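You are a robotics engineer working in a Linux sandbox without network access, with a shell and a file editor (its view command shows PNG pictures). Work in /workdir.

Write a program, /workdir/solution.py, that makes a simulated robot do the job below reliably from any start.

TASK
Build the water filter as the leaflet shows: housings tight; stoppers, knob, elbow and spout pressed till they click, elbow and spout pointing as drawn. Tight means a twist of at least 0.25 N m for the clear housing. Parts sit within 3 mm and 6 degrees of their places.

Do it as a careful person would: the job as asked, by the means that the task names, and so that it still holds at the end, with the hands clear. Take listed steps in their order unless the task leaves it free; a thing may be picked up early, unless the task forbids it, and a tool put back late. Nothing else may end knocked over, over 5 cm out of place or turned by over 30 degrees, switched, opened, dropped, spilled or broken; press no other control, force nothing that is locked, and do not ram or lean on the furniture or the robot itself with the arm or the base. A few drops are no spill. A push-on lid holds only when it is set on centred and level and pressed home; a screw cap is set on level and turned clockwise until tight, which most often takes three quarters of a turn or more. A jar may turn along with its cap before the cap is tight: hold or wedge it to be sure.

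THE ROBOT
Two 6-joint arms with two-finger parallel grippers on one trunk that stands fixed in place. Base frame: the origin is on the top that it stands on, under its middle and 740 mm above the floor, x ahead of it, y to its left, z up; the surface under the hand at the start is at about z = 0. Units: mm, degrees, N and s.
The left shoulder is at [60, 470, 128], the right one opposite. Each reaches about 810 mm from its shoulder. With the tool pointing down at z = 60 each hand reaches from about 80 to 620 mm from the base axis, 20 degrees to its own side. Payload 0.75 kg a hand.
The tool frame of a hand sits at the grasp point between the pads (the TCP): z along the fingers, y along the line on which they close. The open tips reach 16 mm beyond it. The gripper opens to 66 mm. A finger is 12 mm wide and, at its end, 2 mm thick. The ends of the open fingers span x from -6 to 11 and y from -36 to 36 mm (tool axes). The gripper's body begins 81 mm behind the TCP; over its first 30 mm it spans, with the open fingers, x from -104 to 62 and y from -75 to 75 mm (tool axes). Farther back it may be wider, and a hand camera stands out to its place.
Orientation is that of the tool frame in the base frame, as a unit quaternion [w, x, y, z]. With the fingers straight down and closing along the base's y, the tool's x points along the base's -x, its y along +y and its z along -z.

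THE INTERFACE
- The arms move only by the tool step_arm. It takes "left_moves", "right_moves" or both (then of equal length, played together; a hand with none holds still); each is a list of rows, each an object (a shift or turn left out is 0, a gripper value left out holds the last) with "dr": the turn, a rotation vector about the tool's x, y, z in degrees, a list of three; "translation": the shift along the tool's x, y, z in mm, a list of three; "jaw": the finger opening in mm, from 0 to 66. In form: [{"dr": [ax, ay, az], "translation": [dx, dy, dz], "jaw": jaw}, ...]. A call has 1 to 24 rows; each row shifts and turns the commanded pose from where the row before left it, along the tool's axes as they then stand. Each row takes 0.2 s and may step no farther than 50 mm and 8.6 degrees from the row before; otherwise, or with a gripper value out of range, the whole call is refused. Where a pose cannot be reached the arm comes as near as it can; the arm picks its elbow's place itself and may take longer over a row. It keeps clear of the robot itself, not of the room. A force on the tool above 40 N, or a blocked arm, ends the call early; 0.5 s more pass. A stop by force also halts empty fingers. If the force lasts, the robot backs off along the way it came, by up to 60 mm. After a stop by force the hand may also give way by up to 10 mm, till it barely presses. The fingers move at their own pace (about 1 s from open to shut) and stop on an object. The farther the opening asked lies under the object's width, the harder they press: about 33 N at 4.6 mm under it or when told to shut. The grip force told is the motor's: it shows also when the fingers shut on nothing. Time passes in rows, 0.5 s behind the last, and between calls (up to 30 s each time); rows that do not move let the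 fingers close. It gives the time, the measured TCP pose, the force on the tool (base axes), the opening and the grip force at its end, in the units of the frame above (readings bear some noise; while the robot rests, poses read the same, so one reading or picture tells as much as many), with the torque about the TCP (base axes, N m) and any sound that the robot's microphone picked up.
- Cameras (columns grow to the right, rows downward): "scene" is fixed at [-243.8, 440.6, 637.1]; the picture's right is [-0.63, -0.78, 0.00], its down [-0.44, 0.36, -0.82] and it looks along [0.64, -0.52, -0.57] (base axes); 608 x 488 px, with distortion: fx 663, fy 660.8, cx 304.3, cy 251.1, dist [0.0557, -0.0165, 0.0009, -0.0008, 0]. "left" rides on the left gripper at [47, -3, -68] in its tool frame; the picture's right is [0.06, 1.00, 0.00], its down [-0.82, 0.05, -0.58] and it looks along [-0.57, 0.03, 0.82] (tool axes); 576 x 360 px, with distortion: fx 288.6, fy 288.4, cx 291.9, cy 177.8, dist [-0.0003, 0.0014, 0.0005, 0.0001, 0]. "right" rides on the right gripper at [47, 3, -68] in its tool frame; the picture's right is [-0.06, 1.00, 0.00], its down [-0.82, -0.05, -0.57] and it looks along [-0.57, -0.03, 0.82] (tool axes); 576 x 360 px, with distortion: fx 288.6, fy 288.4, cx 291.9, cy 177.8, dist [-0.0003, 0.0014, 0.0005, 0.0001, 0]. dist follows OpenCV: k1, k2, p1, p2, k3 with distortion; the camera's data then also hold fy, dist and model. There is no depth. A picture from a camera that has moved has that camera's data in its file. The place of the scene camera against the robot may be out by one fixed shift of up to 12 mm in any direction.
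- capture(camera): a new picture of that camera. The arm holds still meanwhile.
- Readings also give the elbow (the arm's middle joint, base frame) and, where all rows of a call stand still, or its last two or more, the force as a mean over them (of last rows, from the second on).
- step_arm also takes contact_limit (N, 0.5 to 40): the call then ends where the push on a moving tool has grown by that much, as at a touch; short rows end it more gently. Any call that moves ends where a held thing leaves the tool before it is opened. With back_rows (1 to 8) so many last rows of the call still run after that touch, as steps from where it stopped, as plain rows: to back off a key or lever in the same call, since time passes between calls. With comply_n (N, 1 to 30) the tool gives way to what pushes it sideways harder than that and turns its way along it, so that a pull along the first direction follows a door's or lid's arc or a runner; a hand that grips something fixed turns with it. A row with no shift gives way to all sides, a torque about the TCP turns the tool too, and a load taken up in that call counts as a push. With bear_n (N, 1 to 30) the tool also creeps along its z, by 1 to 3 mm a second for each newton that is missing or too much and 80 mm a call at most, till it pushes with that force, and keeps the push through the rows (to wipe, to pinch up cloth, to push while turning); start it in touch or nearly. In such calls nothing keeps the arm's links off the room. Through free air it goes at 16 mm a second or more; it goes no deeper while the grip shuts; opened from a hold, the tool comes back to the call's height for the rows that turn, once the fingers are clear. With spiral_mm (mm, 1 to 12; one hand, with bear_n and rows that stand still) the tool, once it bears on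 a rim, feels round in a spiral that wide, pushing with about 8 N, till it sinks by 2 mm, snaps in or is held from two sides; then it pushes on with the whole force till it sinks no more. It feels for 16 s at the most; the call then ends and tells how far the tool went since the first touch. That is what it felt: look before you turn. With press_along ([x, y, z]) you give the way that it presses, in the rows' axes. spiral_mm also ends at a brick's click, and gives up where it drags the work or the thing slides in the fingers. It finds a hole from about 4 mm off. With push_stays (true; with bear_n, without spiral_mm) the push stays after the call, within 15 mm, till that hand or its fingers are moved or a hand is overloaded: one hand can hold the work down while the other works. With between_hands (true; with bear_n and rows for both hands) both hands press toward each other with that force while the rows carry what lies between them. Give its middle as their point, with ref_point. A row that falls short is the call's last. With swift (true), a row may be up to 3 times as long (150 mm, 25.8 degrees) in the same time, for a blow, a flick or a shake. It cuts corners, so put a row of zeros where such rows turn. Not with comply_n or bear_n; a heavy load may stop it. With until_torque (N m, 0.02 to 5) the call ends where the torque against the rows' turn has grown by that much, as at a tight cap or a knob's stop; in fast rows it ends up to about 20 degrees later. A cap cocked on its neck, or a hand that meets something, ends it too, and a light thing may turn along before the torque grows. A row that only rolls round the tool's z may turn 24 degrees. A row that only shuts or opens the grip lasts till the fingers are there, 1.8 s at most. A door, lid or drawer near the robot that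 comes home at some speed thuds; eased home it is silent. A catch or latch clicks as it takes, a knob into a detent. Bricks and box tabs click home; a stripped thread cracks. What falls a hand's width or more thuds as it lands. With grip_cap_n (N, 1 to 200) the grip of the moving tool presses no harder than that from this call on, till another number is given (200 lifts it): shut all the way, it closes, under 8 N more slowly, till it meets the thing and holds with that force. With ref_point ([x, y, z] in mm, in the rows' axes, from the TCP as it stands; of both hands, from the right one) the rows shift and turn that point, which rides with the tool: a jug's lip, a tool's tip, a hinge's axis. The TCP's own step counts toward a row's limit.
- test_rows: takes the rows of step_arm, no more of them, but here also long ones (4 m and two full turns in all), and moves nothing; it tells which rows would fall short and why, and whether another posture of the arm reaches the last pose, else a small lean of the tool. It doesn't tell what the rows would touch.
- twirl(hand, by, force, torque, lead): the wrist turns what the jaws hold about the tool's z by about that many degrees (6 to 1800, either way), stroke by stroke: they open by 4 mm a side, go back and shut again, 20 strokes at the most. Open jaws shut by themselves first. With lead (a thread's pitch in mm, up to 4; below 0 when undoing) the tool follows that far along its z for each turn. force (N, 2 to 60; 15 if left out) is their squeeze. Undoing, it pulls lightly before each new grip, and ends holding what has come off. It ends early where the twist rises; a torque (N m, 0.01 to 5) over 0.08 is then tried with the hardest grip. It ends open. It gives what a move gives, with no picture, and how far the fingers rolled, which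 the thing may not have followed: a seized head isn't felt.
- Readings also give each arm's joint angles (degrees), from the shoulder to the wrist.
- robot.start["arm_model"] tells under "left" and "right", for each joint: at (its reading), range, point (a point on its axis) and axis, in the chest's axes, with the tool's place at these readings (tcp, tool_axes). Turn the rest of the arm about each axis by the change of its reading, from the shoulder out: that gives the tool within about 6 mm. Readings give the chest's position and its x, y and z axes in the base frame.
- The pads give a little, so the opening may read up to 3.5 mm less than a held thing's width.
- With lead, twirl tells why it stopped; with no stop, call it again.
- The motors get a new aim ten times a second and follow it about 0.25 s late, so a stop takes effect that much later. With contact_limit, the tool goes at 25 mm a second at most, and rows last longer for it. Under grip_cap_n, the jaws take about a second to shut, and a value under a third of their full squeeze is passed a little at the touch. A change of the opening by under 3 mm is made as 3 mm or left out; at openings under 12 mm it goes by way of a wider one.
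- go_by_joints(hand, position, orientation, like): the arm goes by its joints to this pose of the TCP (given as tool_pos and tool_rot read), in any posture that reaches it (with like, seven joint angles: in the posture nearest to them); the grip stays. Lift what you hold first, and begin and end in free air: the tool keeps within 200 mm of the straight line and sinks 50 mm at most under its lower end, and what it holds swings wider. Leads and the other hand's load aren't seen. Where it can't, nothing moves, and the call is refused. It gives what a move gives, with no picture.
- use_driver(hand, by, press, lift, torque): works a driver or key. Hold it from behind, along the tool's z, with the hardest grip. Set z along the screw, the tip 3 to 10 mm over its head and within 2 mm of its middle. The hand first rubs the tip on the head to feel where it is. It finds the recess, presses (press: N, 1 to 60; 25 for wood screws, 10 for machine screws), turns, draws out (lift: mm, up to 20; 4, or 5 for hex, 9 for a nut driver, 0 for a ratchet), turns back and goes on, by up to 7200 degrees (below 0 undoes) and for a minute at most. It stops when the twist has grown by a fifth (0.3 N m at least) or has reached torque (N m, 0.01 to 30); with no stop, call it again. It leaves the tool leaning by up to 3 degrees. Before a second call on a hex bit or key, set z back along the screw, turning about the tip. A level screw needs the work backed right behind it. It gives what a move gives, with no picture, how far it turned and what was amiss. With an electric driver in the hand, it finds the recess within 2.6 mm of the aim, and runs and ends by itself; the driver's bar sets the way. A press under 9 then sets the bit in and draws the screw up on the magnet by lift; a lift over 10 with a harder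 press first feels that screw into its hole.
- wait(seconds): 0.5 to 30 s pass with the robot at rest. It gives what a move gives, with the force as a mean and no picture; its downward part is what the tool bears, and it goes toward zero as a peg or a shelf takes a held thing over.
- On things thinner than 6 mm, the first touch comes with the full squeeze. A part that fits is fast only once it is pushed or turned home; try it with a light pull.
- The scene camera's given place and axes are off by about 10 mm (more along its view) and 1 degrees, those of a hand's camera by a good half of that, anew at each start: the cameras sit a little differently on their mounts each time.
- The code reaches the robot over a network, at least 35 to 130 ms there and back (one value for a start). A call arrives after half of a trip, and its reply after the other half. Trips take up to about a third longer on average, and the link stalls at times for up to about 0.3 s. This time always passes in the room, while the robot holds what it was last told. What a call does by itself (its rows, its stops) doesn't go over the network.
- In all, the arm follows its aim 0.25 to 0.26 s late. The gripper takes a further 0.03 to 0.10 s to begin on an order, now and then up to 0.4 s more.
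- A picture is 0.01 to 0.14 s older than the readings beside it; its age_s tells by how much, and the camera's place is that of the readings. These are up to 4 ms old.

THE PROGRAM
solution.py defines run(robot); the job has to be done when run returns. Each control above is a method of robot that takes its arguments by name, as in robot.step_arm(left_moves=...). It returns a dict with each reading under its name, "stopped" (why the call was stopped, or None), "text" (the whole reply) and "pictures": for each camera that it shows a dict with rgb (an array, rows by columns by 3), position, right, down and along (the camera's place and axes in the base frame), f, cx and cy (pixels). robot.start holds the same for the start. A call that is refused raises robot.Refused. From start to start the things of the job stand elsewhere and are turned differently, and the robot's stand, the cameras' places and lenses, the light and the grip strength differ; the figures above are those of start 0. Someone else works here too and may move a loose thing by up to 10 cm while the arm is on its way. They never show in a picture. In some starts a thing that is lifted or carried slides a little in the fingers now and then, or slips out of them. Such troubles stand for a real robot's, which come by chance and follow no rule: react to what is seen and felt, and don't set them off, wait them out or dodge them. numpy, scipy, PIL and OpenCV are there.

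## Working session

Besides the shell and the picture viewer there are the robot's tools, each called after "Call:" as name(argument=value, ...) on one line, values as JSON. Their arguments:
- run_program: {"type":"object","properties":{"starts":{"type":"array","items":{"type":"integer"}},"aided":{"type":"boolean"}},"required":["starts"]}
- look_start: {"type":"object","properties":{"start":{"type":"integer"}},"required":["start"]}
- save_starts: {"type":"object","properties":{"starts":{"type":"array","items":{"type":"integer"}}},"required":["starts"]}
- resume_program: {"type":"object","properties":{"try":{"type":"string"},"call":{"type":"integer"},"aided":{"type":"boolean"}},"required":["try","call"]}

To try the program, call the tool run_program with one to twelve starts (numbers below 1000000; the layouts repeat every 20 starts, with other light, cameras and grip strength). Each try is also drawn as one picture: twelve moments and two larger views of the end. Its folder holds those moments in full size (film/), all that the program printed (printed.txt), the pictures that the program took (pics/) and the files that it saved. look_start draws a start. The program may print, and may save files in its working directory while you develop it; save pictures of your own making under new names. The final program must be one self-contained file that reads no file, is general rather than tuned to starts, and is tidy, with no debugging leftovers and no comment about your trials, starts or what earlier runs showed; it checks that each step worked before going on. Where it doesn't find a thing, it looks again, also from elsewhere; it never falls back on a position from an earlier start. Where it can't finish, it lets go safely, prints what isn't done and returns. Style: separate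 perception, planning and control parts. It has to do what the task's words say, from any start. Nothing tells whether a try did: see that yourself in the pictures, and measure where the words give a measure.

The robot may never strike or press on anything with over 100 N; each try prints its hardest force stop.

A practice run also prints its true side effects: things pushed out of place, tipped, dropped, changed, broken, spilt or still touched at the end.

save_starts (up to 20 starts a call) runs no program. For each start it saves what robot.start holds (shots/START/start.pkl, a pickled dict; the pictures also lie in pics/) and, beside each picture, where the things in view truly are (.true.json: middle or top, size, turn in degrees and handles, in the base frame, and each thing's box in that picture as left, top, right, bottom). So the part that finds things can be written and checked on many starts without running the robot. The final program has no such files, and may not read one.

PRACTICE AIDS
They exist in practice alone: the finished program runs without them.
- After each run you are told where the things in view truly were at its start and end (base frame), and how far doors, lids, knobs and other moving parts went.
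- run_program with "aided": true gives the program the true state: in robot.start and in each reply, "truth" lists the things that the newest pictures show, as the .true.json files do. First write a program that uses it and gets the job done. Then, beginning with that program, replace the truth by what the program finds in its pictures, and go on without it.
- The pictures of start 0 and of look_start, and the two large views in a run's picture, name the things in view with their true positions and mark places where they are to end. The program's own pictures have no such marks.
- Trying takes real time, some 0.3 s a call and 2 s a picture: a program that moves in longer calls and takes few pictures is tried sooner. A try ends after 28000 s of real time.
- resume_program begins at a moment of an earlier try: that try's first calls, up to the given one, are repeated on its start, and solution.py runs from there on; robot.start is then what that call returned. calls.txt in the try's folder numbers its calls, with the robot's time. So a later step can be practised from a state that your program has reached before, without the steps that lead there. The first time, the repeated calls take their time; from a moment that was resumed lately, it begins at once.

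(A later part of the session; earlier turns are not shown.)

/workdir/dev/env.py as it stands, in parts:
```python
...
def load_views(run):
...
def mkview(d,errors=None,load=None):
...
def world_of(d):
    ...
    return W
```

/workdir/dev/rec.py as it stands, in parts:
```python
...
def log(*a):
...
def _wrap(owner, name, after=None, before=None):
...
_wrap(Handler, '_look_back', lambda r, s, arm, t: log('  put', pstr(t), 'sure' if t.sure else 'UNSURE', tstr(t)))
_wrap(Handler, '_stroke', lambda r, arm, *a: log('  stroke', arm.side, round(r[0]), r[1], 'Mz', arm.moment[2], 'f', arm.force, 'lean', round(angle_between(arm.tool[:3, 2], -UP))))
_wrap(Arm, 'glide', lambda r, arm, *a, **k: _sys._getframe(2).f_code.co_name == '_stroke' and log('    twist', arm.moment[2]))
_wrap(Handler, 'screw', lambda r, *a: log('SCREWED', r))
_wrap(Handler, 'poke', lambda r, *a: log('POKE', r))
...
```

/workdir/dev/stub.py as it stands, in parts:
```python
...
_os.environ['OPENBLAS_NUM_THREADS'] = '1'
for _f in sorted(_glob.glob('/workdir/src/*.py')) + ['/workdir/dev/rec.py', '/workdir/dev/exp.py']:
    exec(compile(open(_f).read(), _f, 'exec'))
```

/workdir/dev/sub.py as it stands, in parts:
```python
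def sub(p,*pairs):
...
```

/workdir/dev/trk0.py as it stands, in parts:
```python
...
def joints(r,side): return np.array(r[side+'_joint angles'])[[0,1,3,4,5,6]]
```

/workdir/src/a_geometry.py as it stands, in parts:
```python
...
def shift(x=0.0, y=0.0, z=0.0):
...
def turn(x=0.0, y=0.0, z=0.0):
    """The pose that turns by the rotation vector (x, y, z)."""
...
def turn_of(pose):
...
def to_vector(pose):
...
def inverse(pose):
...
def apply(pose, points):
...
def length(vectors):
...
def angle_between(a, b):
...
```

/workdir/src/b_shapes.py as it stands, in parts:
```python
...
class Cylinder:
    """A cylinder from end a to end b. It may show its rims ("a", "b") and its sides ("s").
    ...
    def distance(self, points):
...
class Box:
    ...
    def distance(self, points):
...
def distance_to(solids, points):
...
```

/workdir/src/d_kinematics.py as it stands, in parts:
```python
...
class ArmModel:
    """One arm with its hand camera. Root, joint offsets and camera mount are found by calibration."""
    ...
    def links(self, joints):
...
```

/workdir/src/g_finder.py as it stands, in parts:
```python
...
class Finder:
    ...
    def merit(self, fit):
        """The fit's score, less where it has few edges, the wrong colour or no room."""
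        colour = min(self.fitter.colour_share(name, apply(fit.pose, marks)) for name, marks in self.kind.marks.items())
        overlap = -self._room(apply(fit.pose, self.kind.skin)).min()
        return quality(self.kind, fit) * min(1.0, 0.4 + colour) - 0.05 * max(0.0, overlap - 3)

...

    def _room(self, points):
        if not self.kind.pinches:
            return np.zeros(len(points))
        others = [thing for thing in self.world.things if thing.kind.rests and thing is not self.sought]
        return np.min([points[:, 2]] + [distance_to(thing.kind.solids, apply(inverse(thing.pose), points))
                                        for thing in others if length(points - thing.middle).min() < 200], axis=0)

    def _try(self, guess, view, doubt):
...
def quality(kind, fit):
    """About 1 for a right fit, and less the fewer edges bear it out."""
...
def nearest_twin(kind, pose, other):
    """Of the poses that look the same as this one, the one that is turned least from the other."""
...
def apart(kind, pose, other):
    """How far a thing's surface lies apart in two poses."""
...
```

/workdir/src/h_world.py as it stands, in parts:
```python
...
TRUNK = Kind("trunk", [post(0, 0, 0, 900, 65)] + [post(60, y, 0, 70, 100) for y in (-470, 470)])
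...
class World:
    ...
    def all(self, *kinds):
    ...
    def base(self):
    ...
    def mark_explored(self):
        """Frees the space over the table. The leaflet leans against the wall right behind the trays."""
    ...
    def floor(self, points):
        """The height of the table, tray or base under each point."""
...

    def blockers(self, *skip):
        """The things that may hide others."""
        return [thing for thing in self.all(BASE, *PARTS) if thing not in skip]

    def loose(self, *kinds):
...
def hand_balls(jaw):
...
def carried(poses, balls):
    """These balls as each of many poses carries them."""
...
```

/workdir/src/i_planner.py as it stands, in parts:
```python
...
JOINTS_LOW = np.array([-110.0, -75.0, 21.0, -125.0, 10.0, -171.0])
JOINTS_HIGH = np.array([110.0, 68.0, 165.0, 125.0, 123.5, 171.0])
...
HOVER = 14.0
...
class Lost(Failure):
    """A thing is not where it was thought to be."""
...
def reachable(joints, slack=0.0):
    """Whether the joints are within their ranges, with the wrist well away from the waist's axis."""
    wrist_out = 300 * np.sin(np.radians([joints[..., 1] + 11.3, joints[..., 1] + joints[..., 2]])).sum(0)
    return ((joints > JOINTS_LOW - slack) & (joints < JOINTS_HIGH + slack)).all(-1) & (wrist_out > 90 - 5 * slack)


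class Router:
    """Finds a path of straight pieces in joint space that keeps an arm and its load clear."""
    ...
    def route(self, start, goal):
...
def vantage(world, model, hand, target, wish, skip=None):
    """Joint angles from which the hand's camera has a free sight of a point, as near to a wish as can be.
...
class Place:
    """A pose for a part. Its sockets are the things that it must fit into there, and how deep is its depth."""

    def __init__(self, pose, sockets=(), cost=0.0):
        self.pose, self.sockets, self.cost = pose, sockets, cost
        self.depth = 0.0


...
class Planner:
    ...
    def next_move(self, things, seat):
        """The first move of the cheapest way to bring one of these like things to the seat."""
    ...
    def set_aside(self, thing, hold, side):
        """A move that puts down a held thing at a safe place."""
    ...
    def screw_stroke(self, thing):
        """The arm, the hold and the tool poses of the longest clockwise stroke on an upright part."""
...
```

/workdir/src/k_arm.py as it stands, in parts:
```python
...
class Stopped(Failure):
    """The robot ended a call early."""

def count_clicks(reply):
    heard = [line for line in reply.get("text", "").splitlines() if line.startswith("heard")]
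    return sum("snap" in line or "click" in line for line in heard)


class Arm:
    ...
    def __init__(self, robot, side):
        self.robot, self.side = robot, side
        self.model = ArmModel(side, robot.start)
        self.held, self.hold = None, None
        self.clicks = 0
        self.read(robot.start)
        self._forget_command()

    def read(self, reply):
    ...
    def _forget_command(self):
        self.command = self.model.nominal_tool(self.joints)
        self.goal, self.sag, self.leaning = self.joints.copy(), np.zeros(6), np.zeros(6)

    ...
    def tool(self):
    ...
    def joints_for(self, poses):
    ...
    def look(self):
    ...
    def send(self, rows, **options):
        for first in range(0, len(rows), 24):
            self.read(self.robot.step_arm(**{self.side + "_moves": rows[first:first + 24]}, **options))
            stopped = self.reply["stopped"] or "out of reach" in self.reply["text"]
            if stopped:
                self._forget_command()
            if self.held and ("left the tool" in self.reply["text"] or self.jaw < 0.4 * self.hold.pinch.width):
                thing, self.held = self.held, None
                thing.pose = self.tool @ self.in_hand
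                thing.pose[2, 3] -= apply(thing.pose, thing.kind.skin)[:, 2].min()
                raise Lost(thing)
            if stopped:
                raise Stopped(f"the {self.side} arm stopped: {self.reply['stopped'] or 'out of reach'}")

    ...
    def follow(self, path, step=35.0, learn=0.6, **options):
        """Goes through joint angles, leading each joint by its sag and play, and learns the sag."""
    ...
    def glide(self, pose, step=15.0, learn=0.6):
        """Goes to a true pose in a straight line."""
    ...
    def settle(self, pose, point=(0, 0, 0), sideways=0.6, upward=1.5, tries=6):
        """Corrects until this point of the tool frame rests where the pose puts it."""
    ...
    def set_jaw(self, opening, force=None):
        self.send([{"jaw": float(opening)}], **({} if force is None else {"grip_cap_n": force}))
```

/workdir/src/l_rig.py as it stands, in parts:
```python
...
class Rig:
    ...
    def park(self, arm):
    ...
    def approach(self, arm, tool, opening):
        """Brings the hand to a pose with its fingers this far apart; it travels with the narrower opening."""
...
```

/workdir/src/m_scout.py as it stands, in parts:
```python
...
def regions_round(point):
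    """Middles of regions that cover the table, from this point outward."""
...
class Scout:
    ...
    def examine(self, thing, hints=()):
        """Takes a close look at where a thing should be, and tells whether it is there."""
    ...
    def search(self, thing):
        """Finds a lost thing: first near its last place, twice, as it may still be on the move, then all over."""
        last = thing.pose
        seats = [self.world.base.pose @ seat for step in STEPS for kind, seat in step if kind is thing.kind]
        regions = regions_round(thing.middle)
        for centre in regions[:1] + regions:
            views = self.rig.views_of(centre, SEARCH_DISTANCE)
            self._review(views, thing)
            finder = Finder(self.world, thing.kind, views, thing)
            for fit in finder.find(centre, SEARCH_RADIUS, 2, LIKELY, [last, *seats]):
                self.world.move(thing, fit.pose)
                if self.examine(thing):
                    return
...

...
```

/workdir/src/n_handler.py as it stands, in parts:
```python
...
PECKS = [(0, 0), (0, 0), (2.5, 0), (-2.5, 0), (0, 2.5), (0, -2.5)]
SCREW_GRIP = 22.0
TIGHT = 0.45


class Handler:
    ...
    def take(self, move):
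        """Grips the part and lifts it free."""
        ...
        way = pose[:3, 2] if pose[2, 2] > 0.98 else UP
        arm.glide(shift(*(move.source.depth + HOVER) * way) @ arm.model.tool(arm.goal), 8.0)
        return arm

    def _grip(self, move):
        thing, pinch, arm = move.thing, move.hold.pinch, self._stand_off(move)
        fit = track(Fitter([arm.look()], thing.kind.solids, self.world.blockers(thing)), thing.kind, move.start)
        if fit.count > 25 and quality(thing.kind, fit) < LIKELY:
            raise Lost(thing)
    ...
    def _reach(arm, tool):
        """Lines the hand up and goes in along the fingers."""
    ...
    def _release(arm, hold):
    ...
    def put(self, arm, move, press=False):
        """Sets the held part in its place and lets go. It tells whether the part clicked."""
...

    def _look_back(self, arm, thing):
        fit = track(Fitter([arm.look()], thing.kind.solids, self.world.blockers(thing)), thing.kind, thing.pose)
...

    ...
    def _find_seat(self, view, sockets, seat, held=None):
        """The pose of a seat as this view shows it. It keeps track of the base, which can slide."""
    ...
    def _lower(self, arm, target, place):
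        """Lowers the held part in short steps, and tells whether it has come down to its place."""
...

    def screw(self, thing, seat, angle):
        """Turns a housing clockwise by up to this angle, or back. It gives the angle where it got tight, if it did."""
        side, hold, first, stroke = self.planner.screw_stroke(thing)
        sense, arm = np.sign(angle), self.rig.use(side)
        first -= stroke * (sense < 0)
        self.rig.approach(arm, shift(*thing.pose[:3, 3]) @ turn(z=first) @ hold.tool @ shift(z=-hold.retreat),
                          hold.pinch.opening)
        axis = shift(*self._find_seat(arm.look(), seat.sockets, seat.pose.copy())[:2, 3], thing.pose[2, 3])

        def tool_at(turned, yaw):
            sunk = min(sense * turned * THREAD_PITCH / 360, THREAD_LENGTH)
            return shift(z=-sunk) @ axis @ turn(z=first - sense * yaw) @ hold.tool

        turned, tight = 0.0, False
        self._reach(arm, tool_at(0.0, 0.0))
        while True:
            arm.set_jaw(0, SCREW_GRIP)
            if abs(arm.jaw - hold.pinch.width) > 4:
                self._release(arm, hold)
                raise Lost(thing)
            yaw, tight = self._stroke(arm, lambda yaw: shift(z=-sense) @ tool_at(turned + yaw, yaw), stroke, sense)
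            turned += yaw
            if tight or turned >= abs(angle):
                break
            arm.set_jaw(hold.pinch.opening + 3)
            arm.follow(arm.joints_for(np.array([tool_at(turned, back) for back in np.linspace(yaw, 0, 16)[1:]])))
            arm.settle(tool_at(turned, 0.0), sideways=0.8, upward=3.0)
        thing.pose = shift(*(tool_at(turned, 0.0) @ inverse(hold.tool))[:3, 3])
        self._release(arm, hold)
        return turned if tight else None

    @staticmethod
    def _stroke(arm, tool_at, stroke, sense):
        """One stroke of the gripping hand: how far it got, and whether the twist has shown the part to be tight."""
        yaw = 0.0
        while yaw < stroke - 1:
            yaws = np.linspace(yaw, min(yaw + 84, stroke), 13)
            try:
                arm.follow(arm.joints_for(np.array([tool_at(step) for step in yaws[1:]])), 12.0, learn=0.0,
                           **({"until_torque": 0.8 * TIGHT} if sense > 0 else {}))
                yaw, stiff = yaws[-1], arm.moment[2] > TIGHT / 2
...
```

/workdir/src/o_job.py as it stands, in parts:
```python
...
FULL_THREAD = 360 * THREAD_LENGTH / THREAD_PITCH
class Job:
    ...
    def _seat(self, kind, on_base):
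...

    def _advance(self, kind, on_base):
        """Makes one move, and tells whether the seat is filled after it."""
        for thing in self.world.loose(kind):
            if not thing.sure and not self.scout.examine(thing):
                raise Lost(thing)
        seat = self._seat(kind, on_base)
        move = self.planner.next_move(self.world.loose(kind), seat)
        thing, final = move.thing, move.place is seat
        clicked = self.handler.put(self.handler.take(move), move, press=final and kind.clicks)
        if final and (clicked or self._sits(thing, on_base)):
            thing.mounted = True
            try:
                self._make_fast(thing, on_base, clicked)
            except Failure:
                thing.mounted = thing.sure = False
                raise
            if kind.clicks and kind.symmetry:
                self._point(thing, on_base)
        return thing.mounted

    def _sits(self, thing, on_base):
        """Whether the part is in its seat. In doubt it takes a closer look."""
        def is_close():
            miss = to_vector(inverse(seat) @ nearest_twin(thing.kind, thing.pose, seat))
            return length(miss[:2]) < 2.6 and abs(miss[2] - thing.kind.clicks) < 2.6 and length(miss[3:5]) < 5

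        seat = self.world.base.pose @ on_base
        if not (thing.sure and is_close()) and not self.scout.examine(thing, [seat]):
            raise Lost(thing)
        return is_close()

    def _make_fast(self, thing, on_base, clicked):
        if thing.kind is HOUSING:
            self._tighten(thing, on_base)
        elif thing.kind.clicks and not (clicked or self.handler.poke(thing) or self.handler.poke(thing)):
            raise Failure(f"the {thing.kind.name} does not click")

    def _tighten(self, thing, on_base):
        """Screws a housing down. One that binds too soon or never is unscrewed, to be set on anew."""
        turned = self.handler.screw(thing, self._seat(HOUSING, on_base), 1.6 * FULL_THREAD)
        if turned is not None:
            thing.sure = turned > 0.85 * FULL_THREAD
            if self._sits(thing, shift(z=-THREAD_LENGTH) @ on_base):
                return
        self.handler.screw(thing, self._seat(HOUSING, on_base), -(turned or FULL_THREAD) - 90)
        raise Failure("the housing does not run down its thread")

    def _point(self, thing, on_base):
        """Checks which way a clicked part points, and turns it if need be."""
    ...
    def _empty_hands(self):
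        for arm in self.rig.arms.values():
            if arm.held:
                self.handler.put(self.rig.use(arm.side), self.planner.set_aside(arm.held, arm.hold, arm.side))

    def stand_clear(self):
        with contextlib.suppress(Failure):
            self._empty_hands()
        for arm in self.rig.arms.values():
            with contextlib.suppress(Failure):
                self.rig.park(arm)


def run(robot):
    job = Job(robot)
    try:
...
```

```bash
cd /workdir && cat src/b_shapes.py src/d_kinematics.py
```

```text
# =============================================================================
# Shapes: solids, the outlines that they show to an eye, and what they hide.
# =============================================================================

class Cylinder:
    """A cylinder from end a to end b. It may show its rims ("a", "b") and its sides ("s").

    With a bore it is a tube; "A" and "B" are then the bore's rims. Only a tube that
    is open can be seen through. A soft rim "b" is rounded and shows only against the background.
    A glossy side mirrors the background where the eye grazes it, and rim "a" does not show there.
    """

    def __init__(self, a, b, radius, shows="abs", bore=0.0, is_open=False, soft=0.0, glossy=False, hides=True):
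        self.a, self.b = np.array(a, float), np.array(b, float)
        self.radius, self.bore, self.shows = radius, bore, shows
        self.is_open, self.soft, self.glossy, self.hides = is_open, soft, glossy, hides
        self.height = length(self.b - self.a)
        self.axis = (self.b - self.a) / self.height
        self.u = unit(np.cross(self.axis, np.eye(3)[np.argmin(np.abs(self.axis))]))
        self.v = np.cross(self.axis, self.u)

    def _circle(self, middle, radius, spacing):
        angles = np.linspace(0, 2 * np.pi, max(12, int(2 * np.pi * radius / spacing)), endpoint=False)
        cos, sin = np.cos(angles)[:, None], np.sin(angles)[:, None]
        return middle + radius * (cos * self.u + sin * self.v), cos * self.v - sin * self.u

    def outline(self, eye, spacing):
        rims = {"a": (self.a, self.radius), "b": (self.b, self.radius),
                "A": (self.a, self.bore), "B": (self.b, self.bore)}
        pieces = []
        for name in filter(rims.get, self.shows):
            points, tangents = self._circle(*rims[name], spacing)
            if name == "b" and self.soft:
                points, tangents = rounded(points, tangents, unit(points - self.b), self.axis, self.soft, eye)
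            if name == "a" and self.glossy:
                steep = np.abs((unit(points - self.a) * unit(eye - points)).sum(1)) > 0.3
                points, tangents = points[steep], tangents[steep]
            pieces.append((points, tangents))
        across = eye - self.a - ((eye - self.a) @ self.axis) * self.axis
        if "s" in self.shows and length(across) > 1.05 * self.radius:
            cos = self.radius / length(across)
            count = max(1, int(self.height / spacing))
            along = self.a + np.outer((np.arange(count) + 0.5) / count, self.b - self.a)
            for sign in (-1, 1):
                out = cos * unit(across) + sign * np.sqrt(1 - cos ** 2) * np.cross(self.axis, unit(across))
                pieces.append((along + self.radius * out, np.tile(self.axis, (count, 1))))
        return pieces

    def _within(self, radius, start, rays):
        """The stretch of each ray that lies within this radius of the axis."""
        flat_start = start - (start @ self.axis) * self.axis
        flat = rays - np.outer(rays @ self.axis, self.axis)
        a, b = (flat * flat).sum(1) + 1e-12, flat @ flat_start
        root = np.sqrt(np.maximum(b * b - a * (flat_start @ flat_start - radius ** 2), 0.0))
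        return (-b - root) / a, (-b + root) / a

    def blocks(self, eye, points, grow):
        start, rays = eye - self.a, points - eye
        rise = rays @ self.axis + 1e-12
        ends = (np.array([[-grow], [self.height + grow]]) - start @ self.axis) / rise
        near, far = self._within(self.radius + grow, start, rays)
        near = np.maximum(np.maximum(near, ends.min(0)), 0.0)
        far = np.minimum(np.minimum(far, ends.max(0)), 1.0)
        blocked = far > near
        if self.is_open:
            hole_near, hole_far = self._within(self.bore - grow, start, rays)
            blocked &= (near < hole_near) | (far > hole_far)
        return blocked

    def distance(self, points):
        along = (points - self.a) @ self.axis
        radial = length(points - self.a - along[..., None] * self.axis) - self.radius
        beyond = np.abs(along - self.height / 2) - self.height / 2
        outside = np.hypot(np.maximum(radial, 0), np.maximum(beyond, 0))
        return outside + np.minimum(np.maximum(radial, beyond), 0)

    def skin(self):
        middles = np.linspace(self.a, self.b, 2 + int(self.height / 25))
        return np.vstack([middles] + [self._circle(middle, self.radius, 99)[0][::2] for middle in middles])


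class Box:
    """A box between two corners. It may show its top ("t"), foot ("f") and upright ("u") edges."""

    def __init__(self, low, high, shows="tfu", soft=0.0, hides=True):
        self.low, self.high = np.array(low, float), np.array(high, float)
        self.shows, self.soft, self.hides = shows, soft, hides

    def outline(self, eye, spacing):
        (x0, y0, z0), (x1, y1, z1) = self.low, self.high
        corners = [(x0, y0), (x1, y0), (x1, y1), (x0, y1)]
        faces = np.array([(0, -1, 0), (1, 0, 0), (0, 1, 0), (-1, 0, 0)], float)
        pieces = []
        for k, (here, there) in enumerate(zip(corners, corners[1:] + corners[:1])):
            edges = {"t": ((*here, z1), (*there, z1), UP), "f": ((*here, z0), (*there, z0), -UP),
                     "u": ((*here, z0), (*here, z1), faces[k - 1])}
            for start, end, other_face in map(edges.get, self.shows):
                piece = straight_piece(start, end, spacing)
                pieces.append(rounded(*piece, faces[k], other_face, self.soft, eye) if self.soft else piece)
        return pieces

    def blocks(self, eye, points, grow):
        rays = points - eye + 1e-12
        first, second = (self.low - grow - eye) / rays, (self.high + grow - eye) / rays
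        near, far = np.minimum(first, second).max(1), np.maximum(first, second).min(1)
        return np.minimum(far, 1.0) > np.maximum(near, 0.0)

    def distance(self, points):
        beyond = np.maximum(self.low - points, points - self.high)
        return length(np.maximum(beyond, 0)) + np.minimum(beyond.max(-1), 0)

    def skin(self):
        return grid_of(*np.linspace(self.low, self.high, 3).T)


class Pipe:
    """A bent pipe along a line of close points. It shows its sides."""

    soft = 0.0
    hides = True

    def __init__(self, line, radius):
        self.line, self.radius = np.array(line, float), radius
        self.tangents = unit(np.gradient(self.line, axis=0))
        self.way = np.r_[0, np.cumsum(length(np.diff(self.line, axis=0)))]

    def outline(self, eye, spacing):
        stops = np.arange(spacing / 2, self.way[-1], spacing)
        points, tangents = (np.column_stack([np.interp(stops, self.way, column) for column in rows.T])
                            for rows in (self.line, self.tangents))
        sight = unit(points - eye)
        clear = np.abs((sight * tangents).sum(1)) < 0.9
        out = self.radius * unit(np.cross(tangents, sight))
        return [((points + sign * out)[clear], tangents[clear]) for sign in (-1, 1)]

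    def blocks(self, eye, points, grow):
        reach, line = length(points - eye), self.line - eye
        along = unit(points - eye) @ line.T
        nearest = np.clip(along, 0, reach[:, None])
        return ((line * line).sum(1) - 2 * along * nearest + nearest ** 2).min(1) < (self.radius + grow) ** 2

    def distance(self, points):
        return length(points[..., None, :] - self.line[::2]).min(-1) - self.radius

    def skin(self):
        return self.line[::4]


class Lines:
    """Straight edges that hide nothing, such as marks on a face."""

    hides = False

    def __init__(self, edges):
        self.edges = np.array(edges, float)

    def outline(self, eye, spacing):
        return [straight_piece(start, end, spacing * length(end - start) / 25) for start, end in self.edges]

    def distance(self, points):
        return length(points - self.edges[0, 0])

    def skin(self):
        return self.edges[0]


def straight_piece(start, end, spacing):
    start, end = np.array(start, float), np.array(end, float)
    count = max(1, int(length(end - start) / spacing))
    return (start + np.outer((np.arange(count) + 0.5) / count, end - start),
            np.tile(unit(end - start), (count, 1)))


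def rounded(points, tangents, face, other_face, radius, eye):
    """The silhouette of an edge between two faces that is rounded by this radius."""
    core = points - radius * (face + other_face)
    out = unit(np.cross(tangents, core - eye))
    out *= np.sign((out * (face + other_face)).sum(1))[:, None]
    on_edge = ((out * face).sum(1) > -0.03) & ((out * other_face).sum(1) > -0.03)
    return (core + radius * out)[on_edge], tangents[on_edge]


def hidden_by(solids, eye, points, grow):
    hidden = np.zeros(len(points), bool)
    for solid in solids:
        if solid.hides:
            hidden |= solid.blocks(eye, points, grow - 0.3 * solid.soft)
    return hidden


def outline_of(solids, eye, spacing):
    """Points and tangents of the edges of these solids that the eye can see."""
    pieces = [piece for solid in solids for piece in solid.outline(eye, spacing)]
    points, tangents = (np.vstack(column) for column in zip(*pieces))
    seen = ~hidden_by(solids, eye, points, -0.15)
    return points[seen], tangents[seen]


def distance_to(solids, points):
    return np.min([solid.distance(points) for solid in solids], axis=0)


# =============================================================================
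# Kinematics: where a hand truly is for given joint readings, and the reverse.
# =============================================================================

JOINT_AXES = (2, 1, 1, 2, 1, 2)
JOINT_SHIFTS = np.array([(0, 0, 0), (0, 0, 0), (60, 0, 300), (0, 0, 200), (0, 0, 100), (0, 0, 199.7)])
REAL_JOINTS = [0, 1, 3, 4, 5, 6]


def chain(root, joints):
    """The poses of the six links (the last is the tool) for one or many rows of joint angles."""
    joints = np.radians(joints)
    poses = []
    for k, axis in enumerate(JOINT_AXES):
        link = np.tile(shift(*JOINT_SHIFTS[k]), joints.shape[:-1] + (1, 1))
        i, j = (axis + 1) % 3, (axis + 2) % 3
        link[..., i, i] = link[..., j, j] = np.cos(joints[..., k])
        link[..., j, i] = np.sin(joints[..., k])
        link[..., i, j] = -link[..., j, i]
        poses.append((poses[-1] if poses else root) @ link)
    return poses


def solve_chain(root, tools):
    """Joint angles (elbow up, wrist bent down) for tool poses; not a number where out of reach."""
    tools = inverse(root) @ tools
    upper, fore, hand = length(JOINT_SHIFTS[2]), JOINT_SHIFTS[3:5, 2].sum(), JOINT_SHIFTS[5, 2]
    crank = np.arctan2(JOINT_SHIFTS[2, 0], JOINT_SHIFTS[2, 2])
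    wrist = tools[..., :3, 3] - hand * tools[..., :3, 2]
    span = length(wrist)
    span = np.where((span < upper + fore) & (span > 50), span, np.nan)
    waist = np.arctan2(wrist[..., 1], wrist[..., 0])
    shoulder = (np.arctan2(length(wrist[..., :2]), wrist[..., 2]) - crank
                - np.arccos((upper ** 2 + span ** 2 - fore ** 2) / (2 * upper * span)))
    elbow = np.pi + crank - np.arccos((upper ** 2 + fore ** 2 - span ** 2) / (2 * upper * fore))
    zero = np.zeros_like(waist)
    forearm = chain(np.eye(4), np.degrees(np.stack([waist, shoulder, elbow, zero, zero, zero], -1)))[2]
    rest = np.swapaxes(forearm[..., :3, :3], -1, -2) @ tools[..., :3, :3]
    return np.degrees(np.stack([waist, shoulder, elbow, np.arctan2(rest[..., 1, 2], rest[..., 0, 2]),
                                np.arccos(np.clip(rest[..., 2, 2], -1, 1)),
                                np.arctan2(rest[..., 2, 1], -rest[..., 2, 0])], -1))


class ArmModel:
    """One arm with its hand camera. Root, joint offsets and camera mount are found by calibration."""

    def __init__(self, side, start):
        data = start["arm_model"][side]
        sense = np.sign(data["axis"][0][2])
        self.side = side
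        self.signs = np.array([sense, 1, 1, sense, 1, sense])
        self.limits = np.sort(np.array(data["range"])[REAL_JOINTS] * self.signs[:, None], axis=1)
        self.nominal_root = shift(*np.round(np.add(start["chest position"], data["point"][1])))
        self.nominal_mount = inverse(self.read_tool(start)) @ given_camera_pose(start["pictures"][side])
        self.set_errors(np.zeros(18))

    def set_errors(self, errors):
        self.errors = errors
        self.root = self.nominal_root @ from_vector(errors[:6])
        self.offsets = errors[6:12]
        self.mount = self.nominal_mount @ from_vector(errors[12:])

    def read_tool(self, reply):
        pose = shift(*reply[self.side + "_tool_pos"])
        pose[:3, :3] = Rotation.from_quat(np.roll(reply[self.side + "_tool_rot"], -1)).as_matrix()
        return pose

    def read_joints(self, reply):
        """The joint readings, made finer by the reading of the tool's pose."""
        joints = np.array(reply[self.side + "_joint angles"])[REAL_JOINTS] * self.signs
        links = chain(self.nominal_root, joints)
        weights = np.repeat([1 / 0.15, 1 / 0.05], 3)
        slope = joint_motions(links, links[-1]) * weights[:, None]
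        miss = to_vector(inverse(links[-1]) @ self.read_tool(reply)) * weights
        return joints + np.linalg.solve(slope.T @ slope + np.eye(6) / 0.035 ** 2, slope.T @ miss)

    def links(self, joints):
        return chain(self.root, joints + self.offsets)

    def tool(self, joints):
        return self.links(joints)[-1]

    def nominal_tool(self, joints):
        """The tool's pose as the robot reads it and is told it."""
        return chain(self.nominal_root, joints)[-1]

    def joints_for(self, tools):
        return solve_chain(self.root, tools) - self.offsets


def joint_motions(links, frame):
    """Columns: the small motion, in this frame, that one degree of each joint gives the hand."""
    return np.column_stack([carry_motion(inverse(frame) @ link)[:, 3 + axis]
                            for link, axis in zip(links, JOINT_AXES)])


def given_camera_pose(picture):
    return from_axes(picture["right"], picture["down"], picture["along"], picture["position"])
```

```bash
cd /workdir && cat dev/env.py dev/sub.py dev/show.py; sed -n '/^\[12[0-9]\]/,/^\[15[0-9]\]/p' runs/031_start9/log.txt | cut -c1-160 | head -20;  grep -B9 -A8 BLOCKED runs/031_start2/log.txt | cut -c1-160
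```

```text
import glob, pickle, sys, json, time, os
os.environ['OPENBLAS_NUM_THREADS']='1'
sys.path.insert(0,'/workdir/dev')
for _f in sorted(glob.glob('/workdir/src/*.py')): exec(compile(open(_f).read(),_f,'exec'))
from mont import montage
np.set_printoptions(precision=2, suppress=True, linewidth=200)
def draw(v,items,scale=1.5,step=4,in_hand=False,mask=False):
    im=np.clip(v.image[:,:,::-1],0,255).astype(np.uint8).copy()
    if mask: im[v.free==0,0]=160
    im=cv2.resize(im,None,fx=scale,fy=scale,interpolation=cv2.INTER_CUBIC)
    for it in items:
        for c in Fitter([v],it[0],in_hand=in_hand).contours(it[1],step):
            for u in c.pixels: cv2.circle(im,tuple(np.round(((u+.5)*scale-.5)*16).astype(int).tolist()),11,it[2] if len(it)>2 else (0,0,255),-1,cv2.LINE_AA,4)
    return im
def save(ims,cols,scale=1.0,labels=None,name='a'): cv2.imwrite(f'/workdir/view/{name}.jpg',montage(ims,cols,scale,labels),[1,92])
def load_views(run):
    out=[]; f=open(f'/workdir/runs/{run}/views.pkl','rb')
    while True:
        try: out.append(pickle.load(f))
        except Exception: return out
_ST=pickle.load(open('/workdir/shots/0/start.pkl','rb'))
def mkview(d,errors=None,load=None):
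    if d.get('load'): load=(Thing(KINDS[d['load'][0]],np.eye(4)),d['load'][1])
    m=ArmModel(d['side'],_ST); m.nominal_mount=d['mount0']; m.set_errors(d['errors'] if errors is None else errors)
    pic=dict(d['pic']); pic['rgb']=cv2.imdecode(pic['rgb'],1)
    v=View(pic,m,d['joints'],d['jaw'],load); v.truth=d['truth']; v.number=d['n']; return v
def crop(v,items,centre,size,out=400,step=3,in_hand=False,flip=True):
    c=v.pixels(np.array([centre],float))[0]; d=apply(inverse(v.pose),centre)[2]; half=size/2*v.focal[0]/d; s=out/(2*half)
    sg=-1 if flip else 1
    M=np.array([[sg*s,0,out/2-sg*s*c[0]],[0,sg*s,out/2-sg*s*c[1]]])
    im=cv2.warpAffine(np.clip(v.image[:,:,::-1],0,255).astype(np.uint8),M,(out,out),flags=cv2.INTER_CUBIC)
    for it in items:
        for k in Fitter([v],it[0],in_hand=in_hand).contours(it[1],step):
            for u in k.pixels@M[:,:2].T+M[:,2]: cv2.circle(im,tuple(np.round(u*16).astype(int).tolist()),14,it[2] if len(it)>2 else (0,0,255),-1,cv2.LINE_AA,4)
    return im
def strength(v,solids,T,px=1.5,blockers=()):
    cs=Fitter([v],solids,blockers).contours(T,px)
    if not cs: return np.zeros(0)
    c=cs[0]; return length(sample(v.slope_x,c.pixels)*c.normals[:,:1]+sample(v.slope_y,c.pixels)*c.normals[:,1:])
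def tune(par,build,vts,keys,span=1.5,N=9):
    for k in keys:
        ds=np.linspace(-span,span,N); sc=[]
        for d in ds:
            S=build({**par,k:par[k]+d}); sc.append(np.mean(np.sqrt(np.concatenate([strength(v,S,T) for v,T in vts]))))
        i=int(np.clip(np.argmax(sc),1,N-2)); l,m,r=sc[i-1:i+2]
        par[k]=round(float(par[k]+ds[i]+np.clip(0.5*(l-r)/min(l-2*m+r,-1e-9),-1,1)*(ds[1]-ds[0])),2)
    return par
KINDS={k.name:k for k in list(globals().values()) if isinstance(k,Kind)}
def replayed(run):
    E,TH=pickle.load(open(f'/workdir/runs/{run}/replay.pkl','rb')); W=World()
    for n,p in TH:
        if KINDS[n].rests: W.add(KINDS[n],p)
    W.mark_explored(); return W,[mkview(d,E[d['side']=='right']) for d in load_views(run)]
def snap(run,call):
    f=open(f'/workdir/runs/{run}/snaps.pkl','rb')
    while (d:=pickle.load(f))[0]<call: pass
    W=World(); W.things=[]
    for n,p,m,s in [e for e in d[1] if e[0] in KINDS]: t=W.add(KINDS[n],p); t.mounted,t.sure=m,s
    M=[ArmModel(s,_ST) for s in('left','right')]
    for m,s in zip(M,d[2]): m.nominal_mount=s['M']; m.set_errors(s['E'])
    return W,M,[[(KINDS[n],p) for n,p in s] for s in d[3]],d[2]
def world_of(d):
    W=World()
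    for n,p in d['world']: W.add(KINDS[n],p)
    return W
def sub(p,*pairs):
    p='/workdir/'+p; s=open(p).read()
    for a,b in zip(pairs[::2],pairs[1::2]):
        assert a in s,(p,a); s=s.replace(a,b)
    open(p,'w').write(s)
exec(open('/workdir/dev/env.py').read())
D=load_views(sys.argv[1]); ns=[int(a) for a in sys.argv[4:]] or range(len(D)); ims=[]
for n in ns:
    d=D[n]; v=mkview(d); ims.append(draw(v,[(KINDS[d['load'][0]].solids,v.tool@d['load'][1])] if d['load'] else [],float(sys.argv[3]),5,True))
save(ims,int(sys.argv[2]),1,[f"{n} {D[n]['tag']}" for n in ns])
[120]   grip jaw 50.9 15.5 off [-0.6  0.   0.7] TRUE [316. 273.  14.] y-90.0 t0
[125]   inhand v27 q0.81 n631 [ 0.3 -0.7 -0.1] [0.5 0.2 0. ]
[125]   socket 0.72 n399 [-0.3  0.4  0.8] [ 0.1 -0.  -0.1]
[133]   lower BLOCKED [ 0.5 -0.3 39.6] f [-1.3  6.   1.3]
[135]   inhand v28 q0.78 n634 [ 0.1 -0.2 -0. ] [-0.  0.  0.]
[135]   socket 0.74 n375 [0.5 0.5 0.1] [ 0.1 -0.1 -0. ]
[148]   lower ok [-0.4  0.3  6.1] f [-2.1  3.5  2.9]
[151]   track v29 q0.99 n301 [-0.2  0.6  0.8] [0.1 0.  0. ]
[283]   put stopper [284.9 -74.7 140.4] y-87 t0 sure TRUE [282. -76. 140.] y15.0 t0
[283] MOVE stopper [402.1 336.7  12.9] y-180 t0 left w23.5 lean-30 cost9.9 -> [380.  -69.8 131.3] d0.0,8.0 480s
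[286]   track v50 q0.81 n85 [-0.5  1.   0.3] [-0. -0. -0.]
[290]   grip jaw 22.4 29.5 off [-0.1 -0.   0.3] TRUE [400. 336.  13.] y-87.0 t0
[294]   inhand v51 q0.95 n102 [ 0.7 -1.4  5.1] [-4.5 -4.2 -0.2]
[294]   socket 0.83 n327 [-0.2 -0.6  0.3] [-0.  0.  0.]
[294]   socket 0.00 n0 [ 0.  0. -0.] [ 0. -0. -0.]
[306]   bear 7.0 [379.8 -69.8 137.6] f [  6.5 -11.   12.9]
[307]   inhand v52 q0.87 n102 [-0.6  1.1  0.3] [-0.1 -0.1  0. ]
[307]   lower BLOCKED [-0.6  1.7  6.2] f [  6.5 -11.   12.9]
[309]   inhand v53 q1.04 n97 [ 0.1  0.1 -4.7] [-0.  0.  0.]
[309]   socket 0.81 n371 [-0.2  0.9  0.1] [ 0.1  0.  -0. ]
[309]   socket 0.87 n23 [-0.1 -0.3  0. ] [ 0. -0.  0.]
[316]   bear 7.0 [379.4 -69.5 133.2] f [  7.5 -12.6  14.2]
[316]   lower ok [-0.   0.4  1.8] f [  7.5 -12.6  14.2]
[317]   bear 12.0 [378.8 -68.4 132.9] f [ 3.9 -4.7 15.3]
[318] << heard: snap
[318]   bear 17.0 [378.4 -68.  132. ] f [  8.7 -14.2  22.4]
```

```bash
cd /workdir && cat > /tmp/t.py <<'E'
exec(open('/workdir/dev/env.py').read())
D=load_views('031_start18'); d=D[186]; v=mkview(d); W=world_of(d); W.mark_explored()
print(d['joints'], v.tool[:3,3])
tgt=np.array([13.8,452.4,21.9]); size=length(HOUSING.bounds.high-HOUSING.bounds.low)
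for wish in ((0, 20, 50), (30, 0, 0), (0, -20, -50)):
    try:
        q=vantage(W,v.model,hand_balls(66),tgt,(140+.5*size,*wish)); print(q, v.model.tool(q)[:3,3], v.model.links(q)[4][:3,3])
        print(Router(W,v.model,hand_balls(66)).route(d['joints'],q))
    except NoWay as e: print(e)
# distribution of hand-to-own-arm distance over all views in 031
def own(model,q):
    L=model.links(q); hb=carried(L[5],hand_balls(66))
    a=model.root[:3,3]; seg=[(a*(1,1,0),a),(a,apply(L[1],(0,0,300)))]
    return [round(float((Cylinder(p,r,1).distance(hb[:,:3])-hb[:,3]).min())) for p,r in seg]
print(own(v.model,d['joints']))
for f in np.linspace(0,1,9): print(f, own(v.model,d['joints']*(1-f)+f*q))
R=[]
for s in (2,5,9,13,17,18):
    for d in load_views(f'031_start{s}'):
        m=ArmModel(d['side'],_ST); R.append(own(m,d['joints']))
R=np.array(R); print(np.sort(R,0)[:12].T)
E
python /tmp/t.py; grep -B4 -A6 "out of reach" runs/030_start3/log.txt | cut -c1-200 | head -14
```

```text
[ 91.72 -10.5  105.54  -3.64 121.89  32.1 ] [ 62.95 657.68 245.56]
[ 99.85 -23.29 143.06  10.94 109.63  15.62] [ 13.16 513.33 148.33] [ 26.   664.08 278.67]
[array([ 99.85, -23.29, 143.06,  10.94, 109.63,  15.62])]
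[-49.95 -44.01 146.68   1.04 105.73  77.53] [ 86.66 446.75 141.72] [140.86 373.54 319.43]
[array([-49.95, -44.01, 146.68,   1.04, 105.73,  77.53])]
[-103.07  -22.43  138.21   -3.67  107.96   19.53] [ 31.92 399.27 150.53] [ 11.46 265.96 297.8 ]
[array([-103.07,  -22.43,  138.21,   -3.67,  107.96,   19.53])]
[200, 179]
0.0 [200, 179]
0.125 [184, 168]
0.25 [168, 156]
0.375 [152, 144]
0.5 [135, 130]
0.625 [118, 115]
0.75 [102, 100]
0.875 [85, 84]
1.0 [69, 69]
[[ 96  97 101 108 108 122 123 126 128 129 132 132]
 [ 76  95  99 106 106 107 107 112 122 126 131 131]]
[365] << heard: snap
[365]   bear 17.0 [246.1  59.3  35.1] f [ 2.9 10.9 20.5]
[369]   track v55 q1.19 n438 [-0.5 -0.1  0.3] [ 0.1  0.  -0.3]
[369]   put spout [287.4  50.8 108.9] y169 t0 sure TRUE [286.  53. 110.] y169.0 t0
[371] << right hand out of reach, approached as far as the arm can: row 18 (row 18: the arm can't take that pose from this posture; short by 21.0 mm and 2.0 degrees)
[371] END 677s cpu 197s views 56
```

```bash
cd /workdir && cat > /tmp/e.py <<'E'
exec(open('/workdir/dev/sub.py').read())
sub('src/k_arm.py',
'''def count_clicks''', '''class Stiff(Stopped):
    """A turn ended because the twist against it grew."""


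def count_clicks''',
'''        self.clicks = 0
        self.read(robot.start)''','''        self.clicks, self.sag = 0, np.zeros(6)
        self.read(robot.start)''',
'''        self.goal, self.sag, self.leaning = self.joints.copy(), np.zeros(6), np.zeros(6)''',
'''        self.goal, self.leaning = self.joints.copy(), np.zeros(6)''',
'''            stopped = self.reply["stopped"] or "out of reach" in self.reply["text"]
            if stopped:
                self._forget_command()
''','''            stopped = self.reply["stopped"] or ("out of reach" if "out of reach" in self.reply["text"] else None)
            if stopped:
                self._forget_command()
                if "torque grew" in stopped:
                    raise Stiff(stopped)
                self.sag = np.zeros(6)
''',
'''stopped: {self.reply['stopped'] or 'out of reach'}")''','''stopped: {stopped}")''',
'''        self.send([{"jaw": float(opening)}], **({} if force is None else {"grip_cap_n": force}))''',
'''        for _ in range(3):
            with contextlib.suppress(Stopped):
                return self.send([{"jaw": float(opening)}], **({} if force is None else {"grip_cap_n": force}))
        raise Stopped(f"the {self.side} hand's fingers are held up")''')
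sub('src/i_planner.py',
'''    """Whether the joints are within their ranges, with the wrist well away from the waist's axis."""
    wrist_out = 300 * np.sin(np.radians([joints[..., 1] + 11.3, joints[..., 1] + joints[..., 2]])).sum(0)
    return ((joints > JOINTS_LOW - slack) & (joints < JOINTS_HIGH + slack)).all(-1) & (wrist_out > 90 - 5 * slack)
''','''    """Whether the joints are within their ranges, with wrist and fingers well away from the waist's axis."""
    _, shoulder, elbow, roll, bend, _ = np.radians(np.moveaxis(joints, -1, 0))
    forearm = shoulder + elbow
    wrist_out = 300 * (np.sin(shoulder + 0.2) + np.sin(forearm))
    fingers_out = wrist_out + 200 * (np.sin(forearm) * np.cos(bend) + np.cos(forearm) * np.sin(bend) * np.cos(roll))
    in_range = ((joints > JOINTS_LOW - slack) & (joints < JOINTS_HIGH + slack)).all(-1)
    return in_range & (np.minimum(wrist_out - 90, fingers_out - 120) > -5 * slack)
''')
sub('src/h_world.py',
'''    def blockers(self''','''    def seats(self, kind):
        return [self.base.pose @ seat for step in STEPS for part, seat in step if part is kind]

    def blockers(self''')
sub('src/g_finder.py',
'''        overlap = -self._room(apply(fit.pose, self.kind.skin)).min()
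        return quality(self.kind, fit) * min(1.0, 0.4 + colour) - 0.05 * max(0.0, overlap - 3)''',
'''        return quality(self.kind, fit) * min(1.0, 0.4 + colour) - 0.05 * max(0.0, self._overlap(fit.pose) - 3)''',
'''    def _room(self, points):
        if not self.kind.pinches:
            return np.zeros(len(points))
        others = [thing for thing in self.world.things if thing.kind.rests and thing is not self.sought]
        return np.min([points[:, 2]] + [distance_to(thing.kind.solids, apply(inverse(thing.pose), points))
                                        for thing in others if length(points - thing.middle).min() < 200], axis=0)
''','''    def _overlap(self, pose):
        """How deep a part would lie in the table or in other things. In a seat, only its like are in the way."""
        if not self.kind.pinches:
            return 0.0
        points = apply(pose, self.kind.skin)
        seated = any(apart(self.kind, pose, seat) < 14 for seat in self.world.seats(self.kind))
        others = self.world.all(self.kind) if seated else self.world.all(TRUNK, BASE, *TRAYS, *PARTS)
        return -np.min([points[:, 2]] + [distance_to(thing.kind.solids, apply(inverse(thing.pose), points))
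                                         for thing in others if thing is not self.sought])
''')
sub('src/m_scout.py',
'''        last = thing.pose
        seats = [self.world.base.pose @ seat for step in STEPS for kind, seat in step if kind is thing.kind]
        regions = regions_round(thing.middle)
''','''        last, regions = thing.pose, regions_round(thing.middle)
''',
'[last, *seats]','[last, *self.world.seats(thing.kind)]')
s=open('/workdir/src/n_handler.py').read()
s=s[:s.index('    def screw(self')]+'''    def screw(self, thing, seat, angle):
        """Turns a housing clockwise by up to this angle, or back. It gives the angle where it got tight, if it did."""
        side, hold, first, stroke = self.planner.screw_stroke(thing)
        arm, first = self.rig.use(side), turn(z=first - stroke * (angle < 0))
        self.rig.approach(arm, shift(*thing.pose[:3, 3]) @ first @ hold.tool @ shift(z=-hold.retreat),
                          hold.pinch.opening)
        foot = shift(*self._find_seat(arm.look(), seat.sockets, seat.pose.copy())[:2, 3], thing.pose[2, 3])
        screwing = Screwing(arm, hold, foot @ first, np.sign(angle), stroke)
        try:
            self._reach(arm, screwing.tool_at(0.0))
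            while True:
                arm.set_jaw(0, RUN_DOWN_GRIP if angle > 0 else TIGHTENING_GRIP)
                if abs(arm.jaw - hold.pinch.width) > 4:
                    raise Lost(thing)
                screwing.make_stroke()
                if screwing.tight or screwing.turned >= abs(angle):
                    return screwing.turned if screwing.tight else None
                screwing.turn_back()
        finally:
            thing.pose = shift(*(screwing.tool_at(screwing.yaw) @ inverse(hold.tool))[:3, 3])
            self._release(arm, hold)


class Screwing:
    """The strokes of one hand on a housing. Yaw counts within a stroke; both it and turned grow in either sense.

    The base is loose and turns along at a twist not far above the wanted one. So the housing is run down
    with a grip that slips first, and the last of the twist is wound up in small steps.
    """

    def __init__(self, arm, hold, start, sense, stroke):
        self.arm, self.hold, self.start, self.sense, self.stroke = arm, hold, start, sense, stroke
        self.earlier, self.yaw, self.tight = 0.0, 0.0, False
        self.free_twists = [0.1]

    @property
    def turned(self):
        return self.earlier + self.yaw

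    @property
    def twist(self):
        """The twist beyond what is read while the housing runs freely."""
        return self.arm.moment[2] - np.median(self.free_twists)

    def tool_at(self, yaw):
        sunk = min(self.sense * (self.earlier + yaw) * THREAD_PITCH / 360, THREAD_LENGTH)
        return shift(z=-sunk) @ self.start @ turn(z=-self.sense * yaw) @ self.hold.tool

    def make_stroke(self):
        while self.yaw < self.stroke - 1 and not self.tight:
            try:
                self._turn_to(min(self.yaw + 84, self.stroke), **({"until_torque": STIFF} if self.sense > 0 else {}))
                stiff = self.twist > 0.7 * STIFF
                self.free_twists.append(min(self.arm.moment[2], STIFF))
            except Stiff:
                self.yaw -= turn_of(self.arm.tool @ inverse(self.tool_at(self.yaw)))[2]
                stiff = True
            if stiff:
                self._wind_up()

    def turn_back(self):
        self.arm.set_jaw(self.hold.pinch.opening + 3)
        way = np.linspace(self.yaw, 0, 16)[1:]
        self.earlier, self.yaw = self.turned, 0.0
        self.arm.follow(self.arm.joints_for(np.array([self.tool_at(yaw) for yaw in way])))
        self.arm.settle(self.tool_at(0.0), sideways=0.8, upward=3.0)

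    def _turn_to(self, yaw, **options):
        way = np.linspace(self.yaw, yaw, 1 + int(np.ceil((yaw - self.yaw) / 7.1)))[1:]
        tools = shift(z=-self.sense) @ np.array([self.tool_at(step) for step in way])
        self.arm.follow(self.arm.joints_for(tools), 12.0, learn=0.0, **options)
        self.yaw = yaw

    def _wind_up(self):
        """The housing is tight once the twist is there, or stays near that while the base or the fingers slip."""
        self.arm.set_jaw(0, TIGHTENING_GRIP)
        twists = [0.0]
        while self.yaw < self.stroke + 2 and len(twists) < (8 if twists[-1] < STIFF / 2 else 14):
            self._turn_to(self.yaw + np.clip((1.1 * TIGHT - self.twist) / TWIST_PER_DEGREE, 1.0, 3.0))
            twists.append(self.twist)
            self.tight = twists[-1] > TIGHT or min(twists[-4:]) > 0.75 * TIGHT
            if self.tight:
                return
        self.arm.set_jaw(0, RUN_DOWN_GRIP)
'''
open('/workdir/src/n_handler.py','w').write(s)
sub('src/n_handler.py','''SCREW_GRIP = 22.0
TIGHT = 0.45
''','''RUN_DOWN_GRIP, TIGHTENING_GRIP = 13.0, 26.0
STIFF, TIGHT = 0.22, 0.38
TWIST_PER_DEGREE = 0.15
''',
'''        arm.glide(shift(*(move.source.depth + HOVER) * way) @ arm.model.tool(arm.goal), 8.0)
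        return arm
''','''        try:
            arm.glide(shift(*(move.source.depth + HOVER) * way) @ arm.model.tool(arm.goal), 8.0)
        except Stopped:
            self.let_go(arm)
            raise
        return arm
''',
'''    def _look_back(self''','''    def let_go(self, arm):
        """Lowers the held part where it is until something bears it, and lets go."""
        thing, pose = arm.held, arm.tool @ arm.in_hand
        skin = apply(pose, thing.kind.skin)
        height = max(0.0, (skin[:, 2] - self.world.floor(skin)).min())
        place = Place(shift(z=-height) @ pose, depth=height)
        with contextlib.suppress(Failure):
            self._lower(arm, place.pose, place)
        thing.pose, thing.sure = arm.tool @ arm.in_hand, False
        self._release(arm, arm.hold)

    def _look_back(self''')
sub('src/i_planner.py','''    def __init__(self, pose, sockets=(), cost=0.0):
        self.pose, self.sockets, self.cost = pose, sockets, cost
        self.depth = 0.0
''','''    def __init__(self, pose, sockets=(), cost=0.0, depth=0.0):
        self.pose, self.sockets, self.cost, self.depth = pose, sockets, cost, depth
''')
s=open('/workdir/src/o_job.py').read()
a=s.index('    def _advance(self'); b=s.index('    def _make_fast(self')
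s=s[:a]+'''    def _advance(self, kind, on_base):
        """Makes one move, and tells whether the seat is filled after it."""
        for thing in self.world.loose(BASE, kind):
            if not thing.sure and not self.scout.examine(thing):
                raise Lost(thing)
        thing, clicked = self._bring(kind, on_base)
        if thing is None:
            return False
        thing.mounted = True
        try:
            self._make_fast(thing, on_base, clicked)
        except Failure:
            thing.mounted = thing.sure = self.world.base.sure = False
            raise
        if kind.clicks and kind.symmetry:
            self._point(thing, on_base)
        return True

    def _bring(self, kind, on_base):
        """Moves a part to the seat or nearer to it. It gives the part in the seat, if any, and whether it clicked."""
        limits = ON_ITS_NECK if kind is HOUSING else IN_ITS_SEAT
        things, seat = self.world.loose(kind), self._seat(kind, on_base)
        for thing in [] if kind.clicks else list(things):
            if is_within(limits, thing, self.world.base.pose @ on_base):
                return thing, False
            if any(is_within(limits, thing, other) for other in self.world.seats(kind)) and len(things) > 1:
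                things.remove(thing)
        move = self.planner.next_move(things, seat)
        final = move.place is seat
        clicked = self.handler.put(self.handler.take(move), move, press=final and kind.clicks)
        return (move.thing if final and (clicked or self._sits(move.thing, on_base)) else None), clicked

    def _sits(self, thing, on_base):
        """Whether the part is in its seat. In doubt it takes a closer look."""
        seat = self.world.base.pose @ on_base
        if not (thing.sure and is_within(IN_ITS_SEAT, thing, seat)) and not self.scout.examine(thing, [seat]):
            raise Lost(thing)
        return is_within(IN_ITS_SEAT, thing, seat)

'''+s[b:]
open('/workdir/src/o_job.py','w').write(s)
sub('src/o_job.py','''THREAD_PITCH


class Job''','''THREAD_PITCH
IN_ITS_SEAT, ON_ITS_NECK = (2.6, 2.6, 5.0), (9.0, 14.0, 10.0)


def is_within(limits, thing, seat):
    """Whether a part is off a seat by less than these limits: sideways, in height and in tilt."""
    miss = to_vector(inverse(seat) @ nearest_twin(thing.kind, thing.pose, seat))
    return np.less([length(miss[:2]), abs(miss[2] - thing.kind.clicks), length(miss[3:5])], limits).all()


class Job''',
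'''        if turned is not None:
            thing.sure = turned > 0.85 * FULL_THREAD
            if self._sits(thing, shift(z=-THREAD_LENGTH) @ on_base):
                return
''','''        if turned is not None:
            thing.sure = turned > 0.85 * FULL_THREAD
            if not thing.sure and not self.scout.examine(self.world.base):
                raise Lost(self.world.base)
            if self._sits(thing, shift(z=-THREAD_LENGTH) @ on_base):
                return
''',
'''            if arm.held:
                self.handler.put(self.rig.use(arm.side), self.planner.set_aside(arm.held, arm.hold, arm.side))

    def stand_clear(self):
        with contextlib.suppress(Failure):
            self._empty_hands()
        for arm in self.rig.arms.values():
            with contextlib.suppress(Failure):
                self.rig.park(arm)
''','''            if arm.held:
                try:
                    self.handler.put(self.rig.use(arm.side), self.planner.set_aside(arm.held, arm.hold, arm.side))
                except (NoWay, Stopped):
                    if arm.held:
                        self.handler.let_go(arm)

    def stand_clear(self):
        for arm in 2 * list(self.rig.arms.values()):
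            with contextlib.suppress(Failure):
                self._empty_hands()
                self.rig.park(arm)
''')
sub('dev/rec.py','''_wrap(Handler, '_stroke', lambda r, arm, *a: log('  stroke', arm.side, round(r[0]), r[1], 'Mz', arm.moment[2], 'f', arm.force, 'lean', round(angle_between(arm.tool[:3, 2], -UP))))
_wrap(Arm, 'glide', lambda r, arm, *a, **k: _sys._getframe(2).f_code.co_name == '_stroke' and log('    twist', arm.moment[2]))
''','''_TW = []
_wrap(Screwing, 'make_stroke', lambda r, s: s.tight and log('  stroke', s.arm.side, s.stroke, 'lean', s.hold.lean, 'free', np.round(100 * np.array(s.free_twists)).astype(int)))
_wrap(Screwing, '_turn_to', lambda r, s, *a, **k: _TW.append(round(100 * s.arm.moment[2])))
_wrap(Screwing, '_wind_up', lambda r, s: log('  windup', round(s.turned), s.tight, _TW), lambda s: _TW.__init__([round(100 * s.arm.moment[2])]))
''')
E
python /tmp/e.py && cat > dev/exp.py <<'E'
_build = Job.build
def _late(job):
    del job.open_steps[1:3]
    _build(job)
Job.build = _late
E
cp dev/exp.py dev/exp_hous.py; : > dev/exp.py; python -c "exec(open('/workdir/dev/env.py').read())"
grep -c . runs/031_start2/log.txt; grep -n "MOVE housing" runs/031_start{2,17,18}/log.txt | cut -c1-60
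```

```text
171
runs/031_start2/log.txt:116:[353] MOVE housing [ 499.  -483.
runs/031_start2/log.txt:144:[465] MOVE housing [ 498.9 -399.
runs/031_start2/log.txt:160:[512] MOVE housing [368.  -80.9 
runs/031_start17/log.txt:110:[316] MOVE housing [ 445.7 -434
runs/031_start17/log.txt:141:[433] MOVE housing [ 444.9 -266
runs/031_start17/log.txt:158:[486] MOVE housing [114.6  -6.5
runs/031_start18/log.txt:156:[470] MOVE housing [ 451.  -533
runs/031_start18/log.txt:179:[567] MOVE housing [ 450.9 -449
runs/031_start18/log.txt:228:[677] MOVE housing [ 354.6 -148
```

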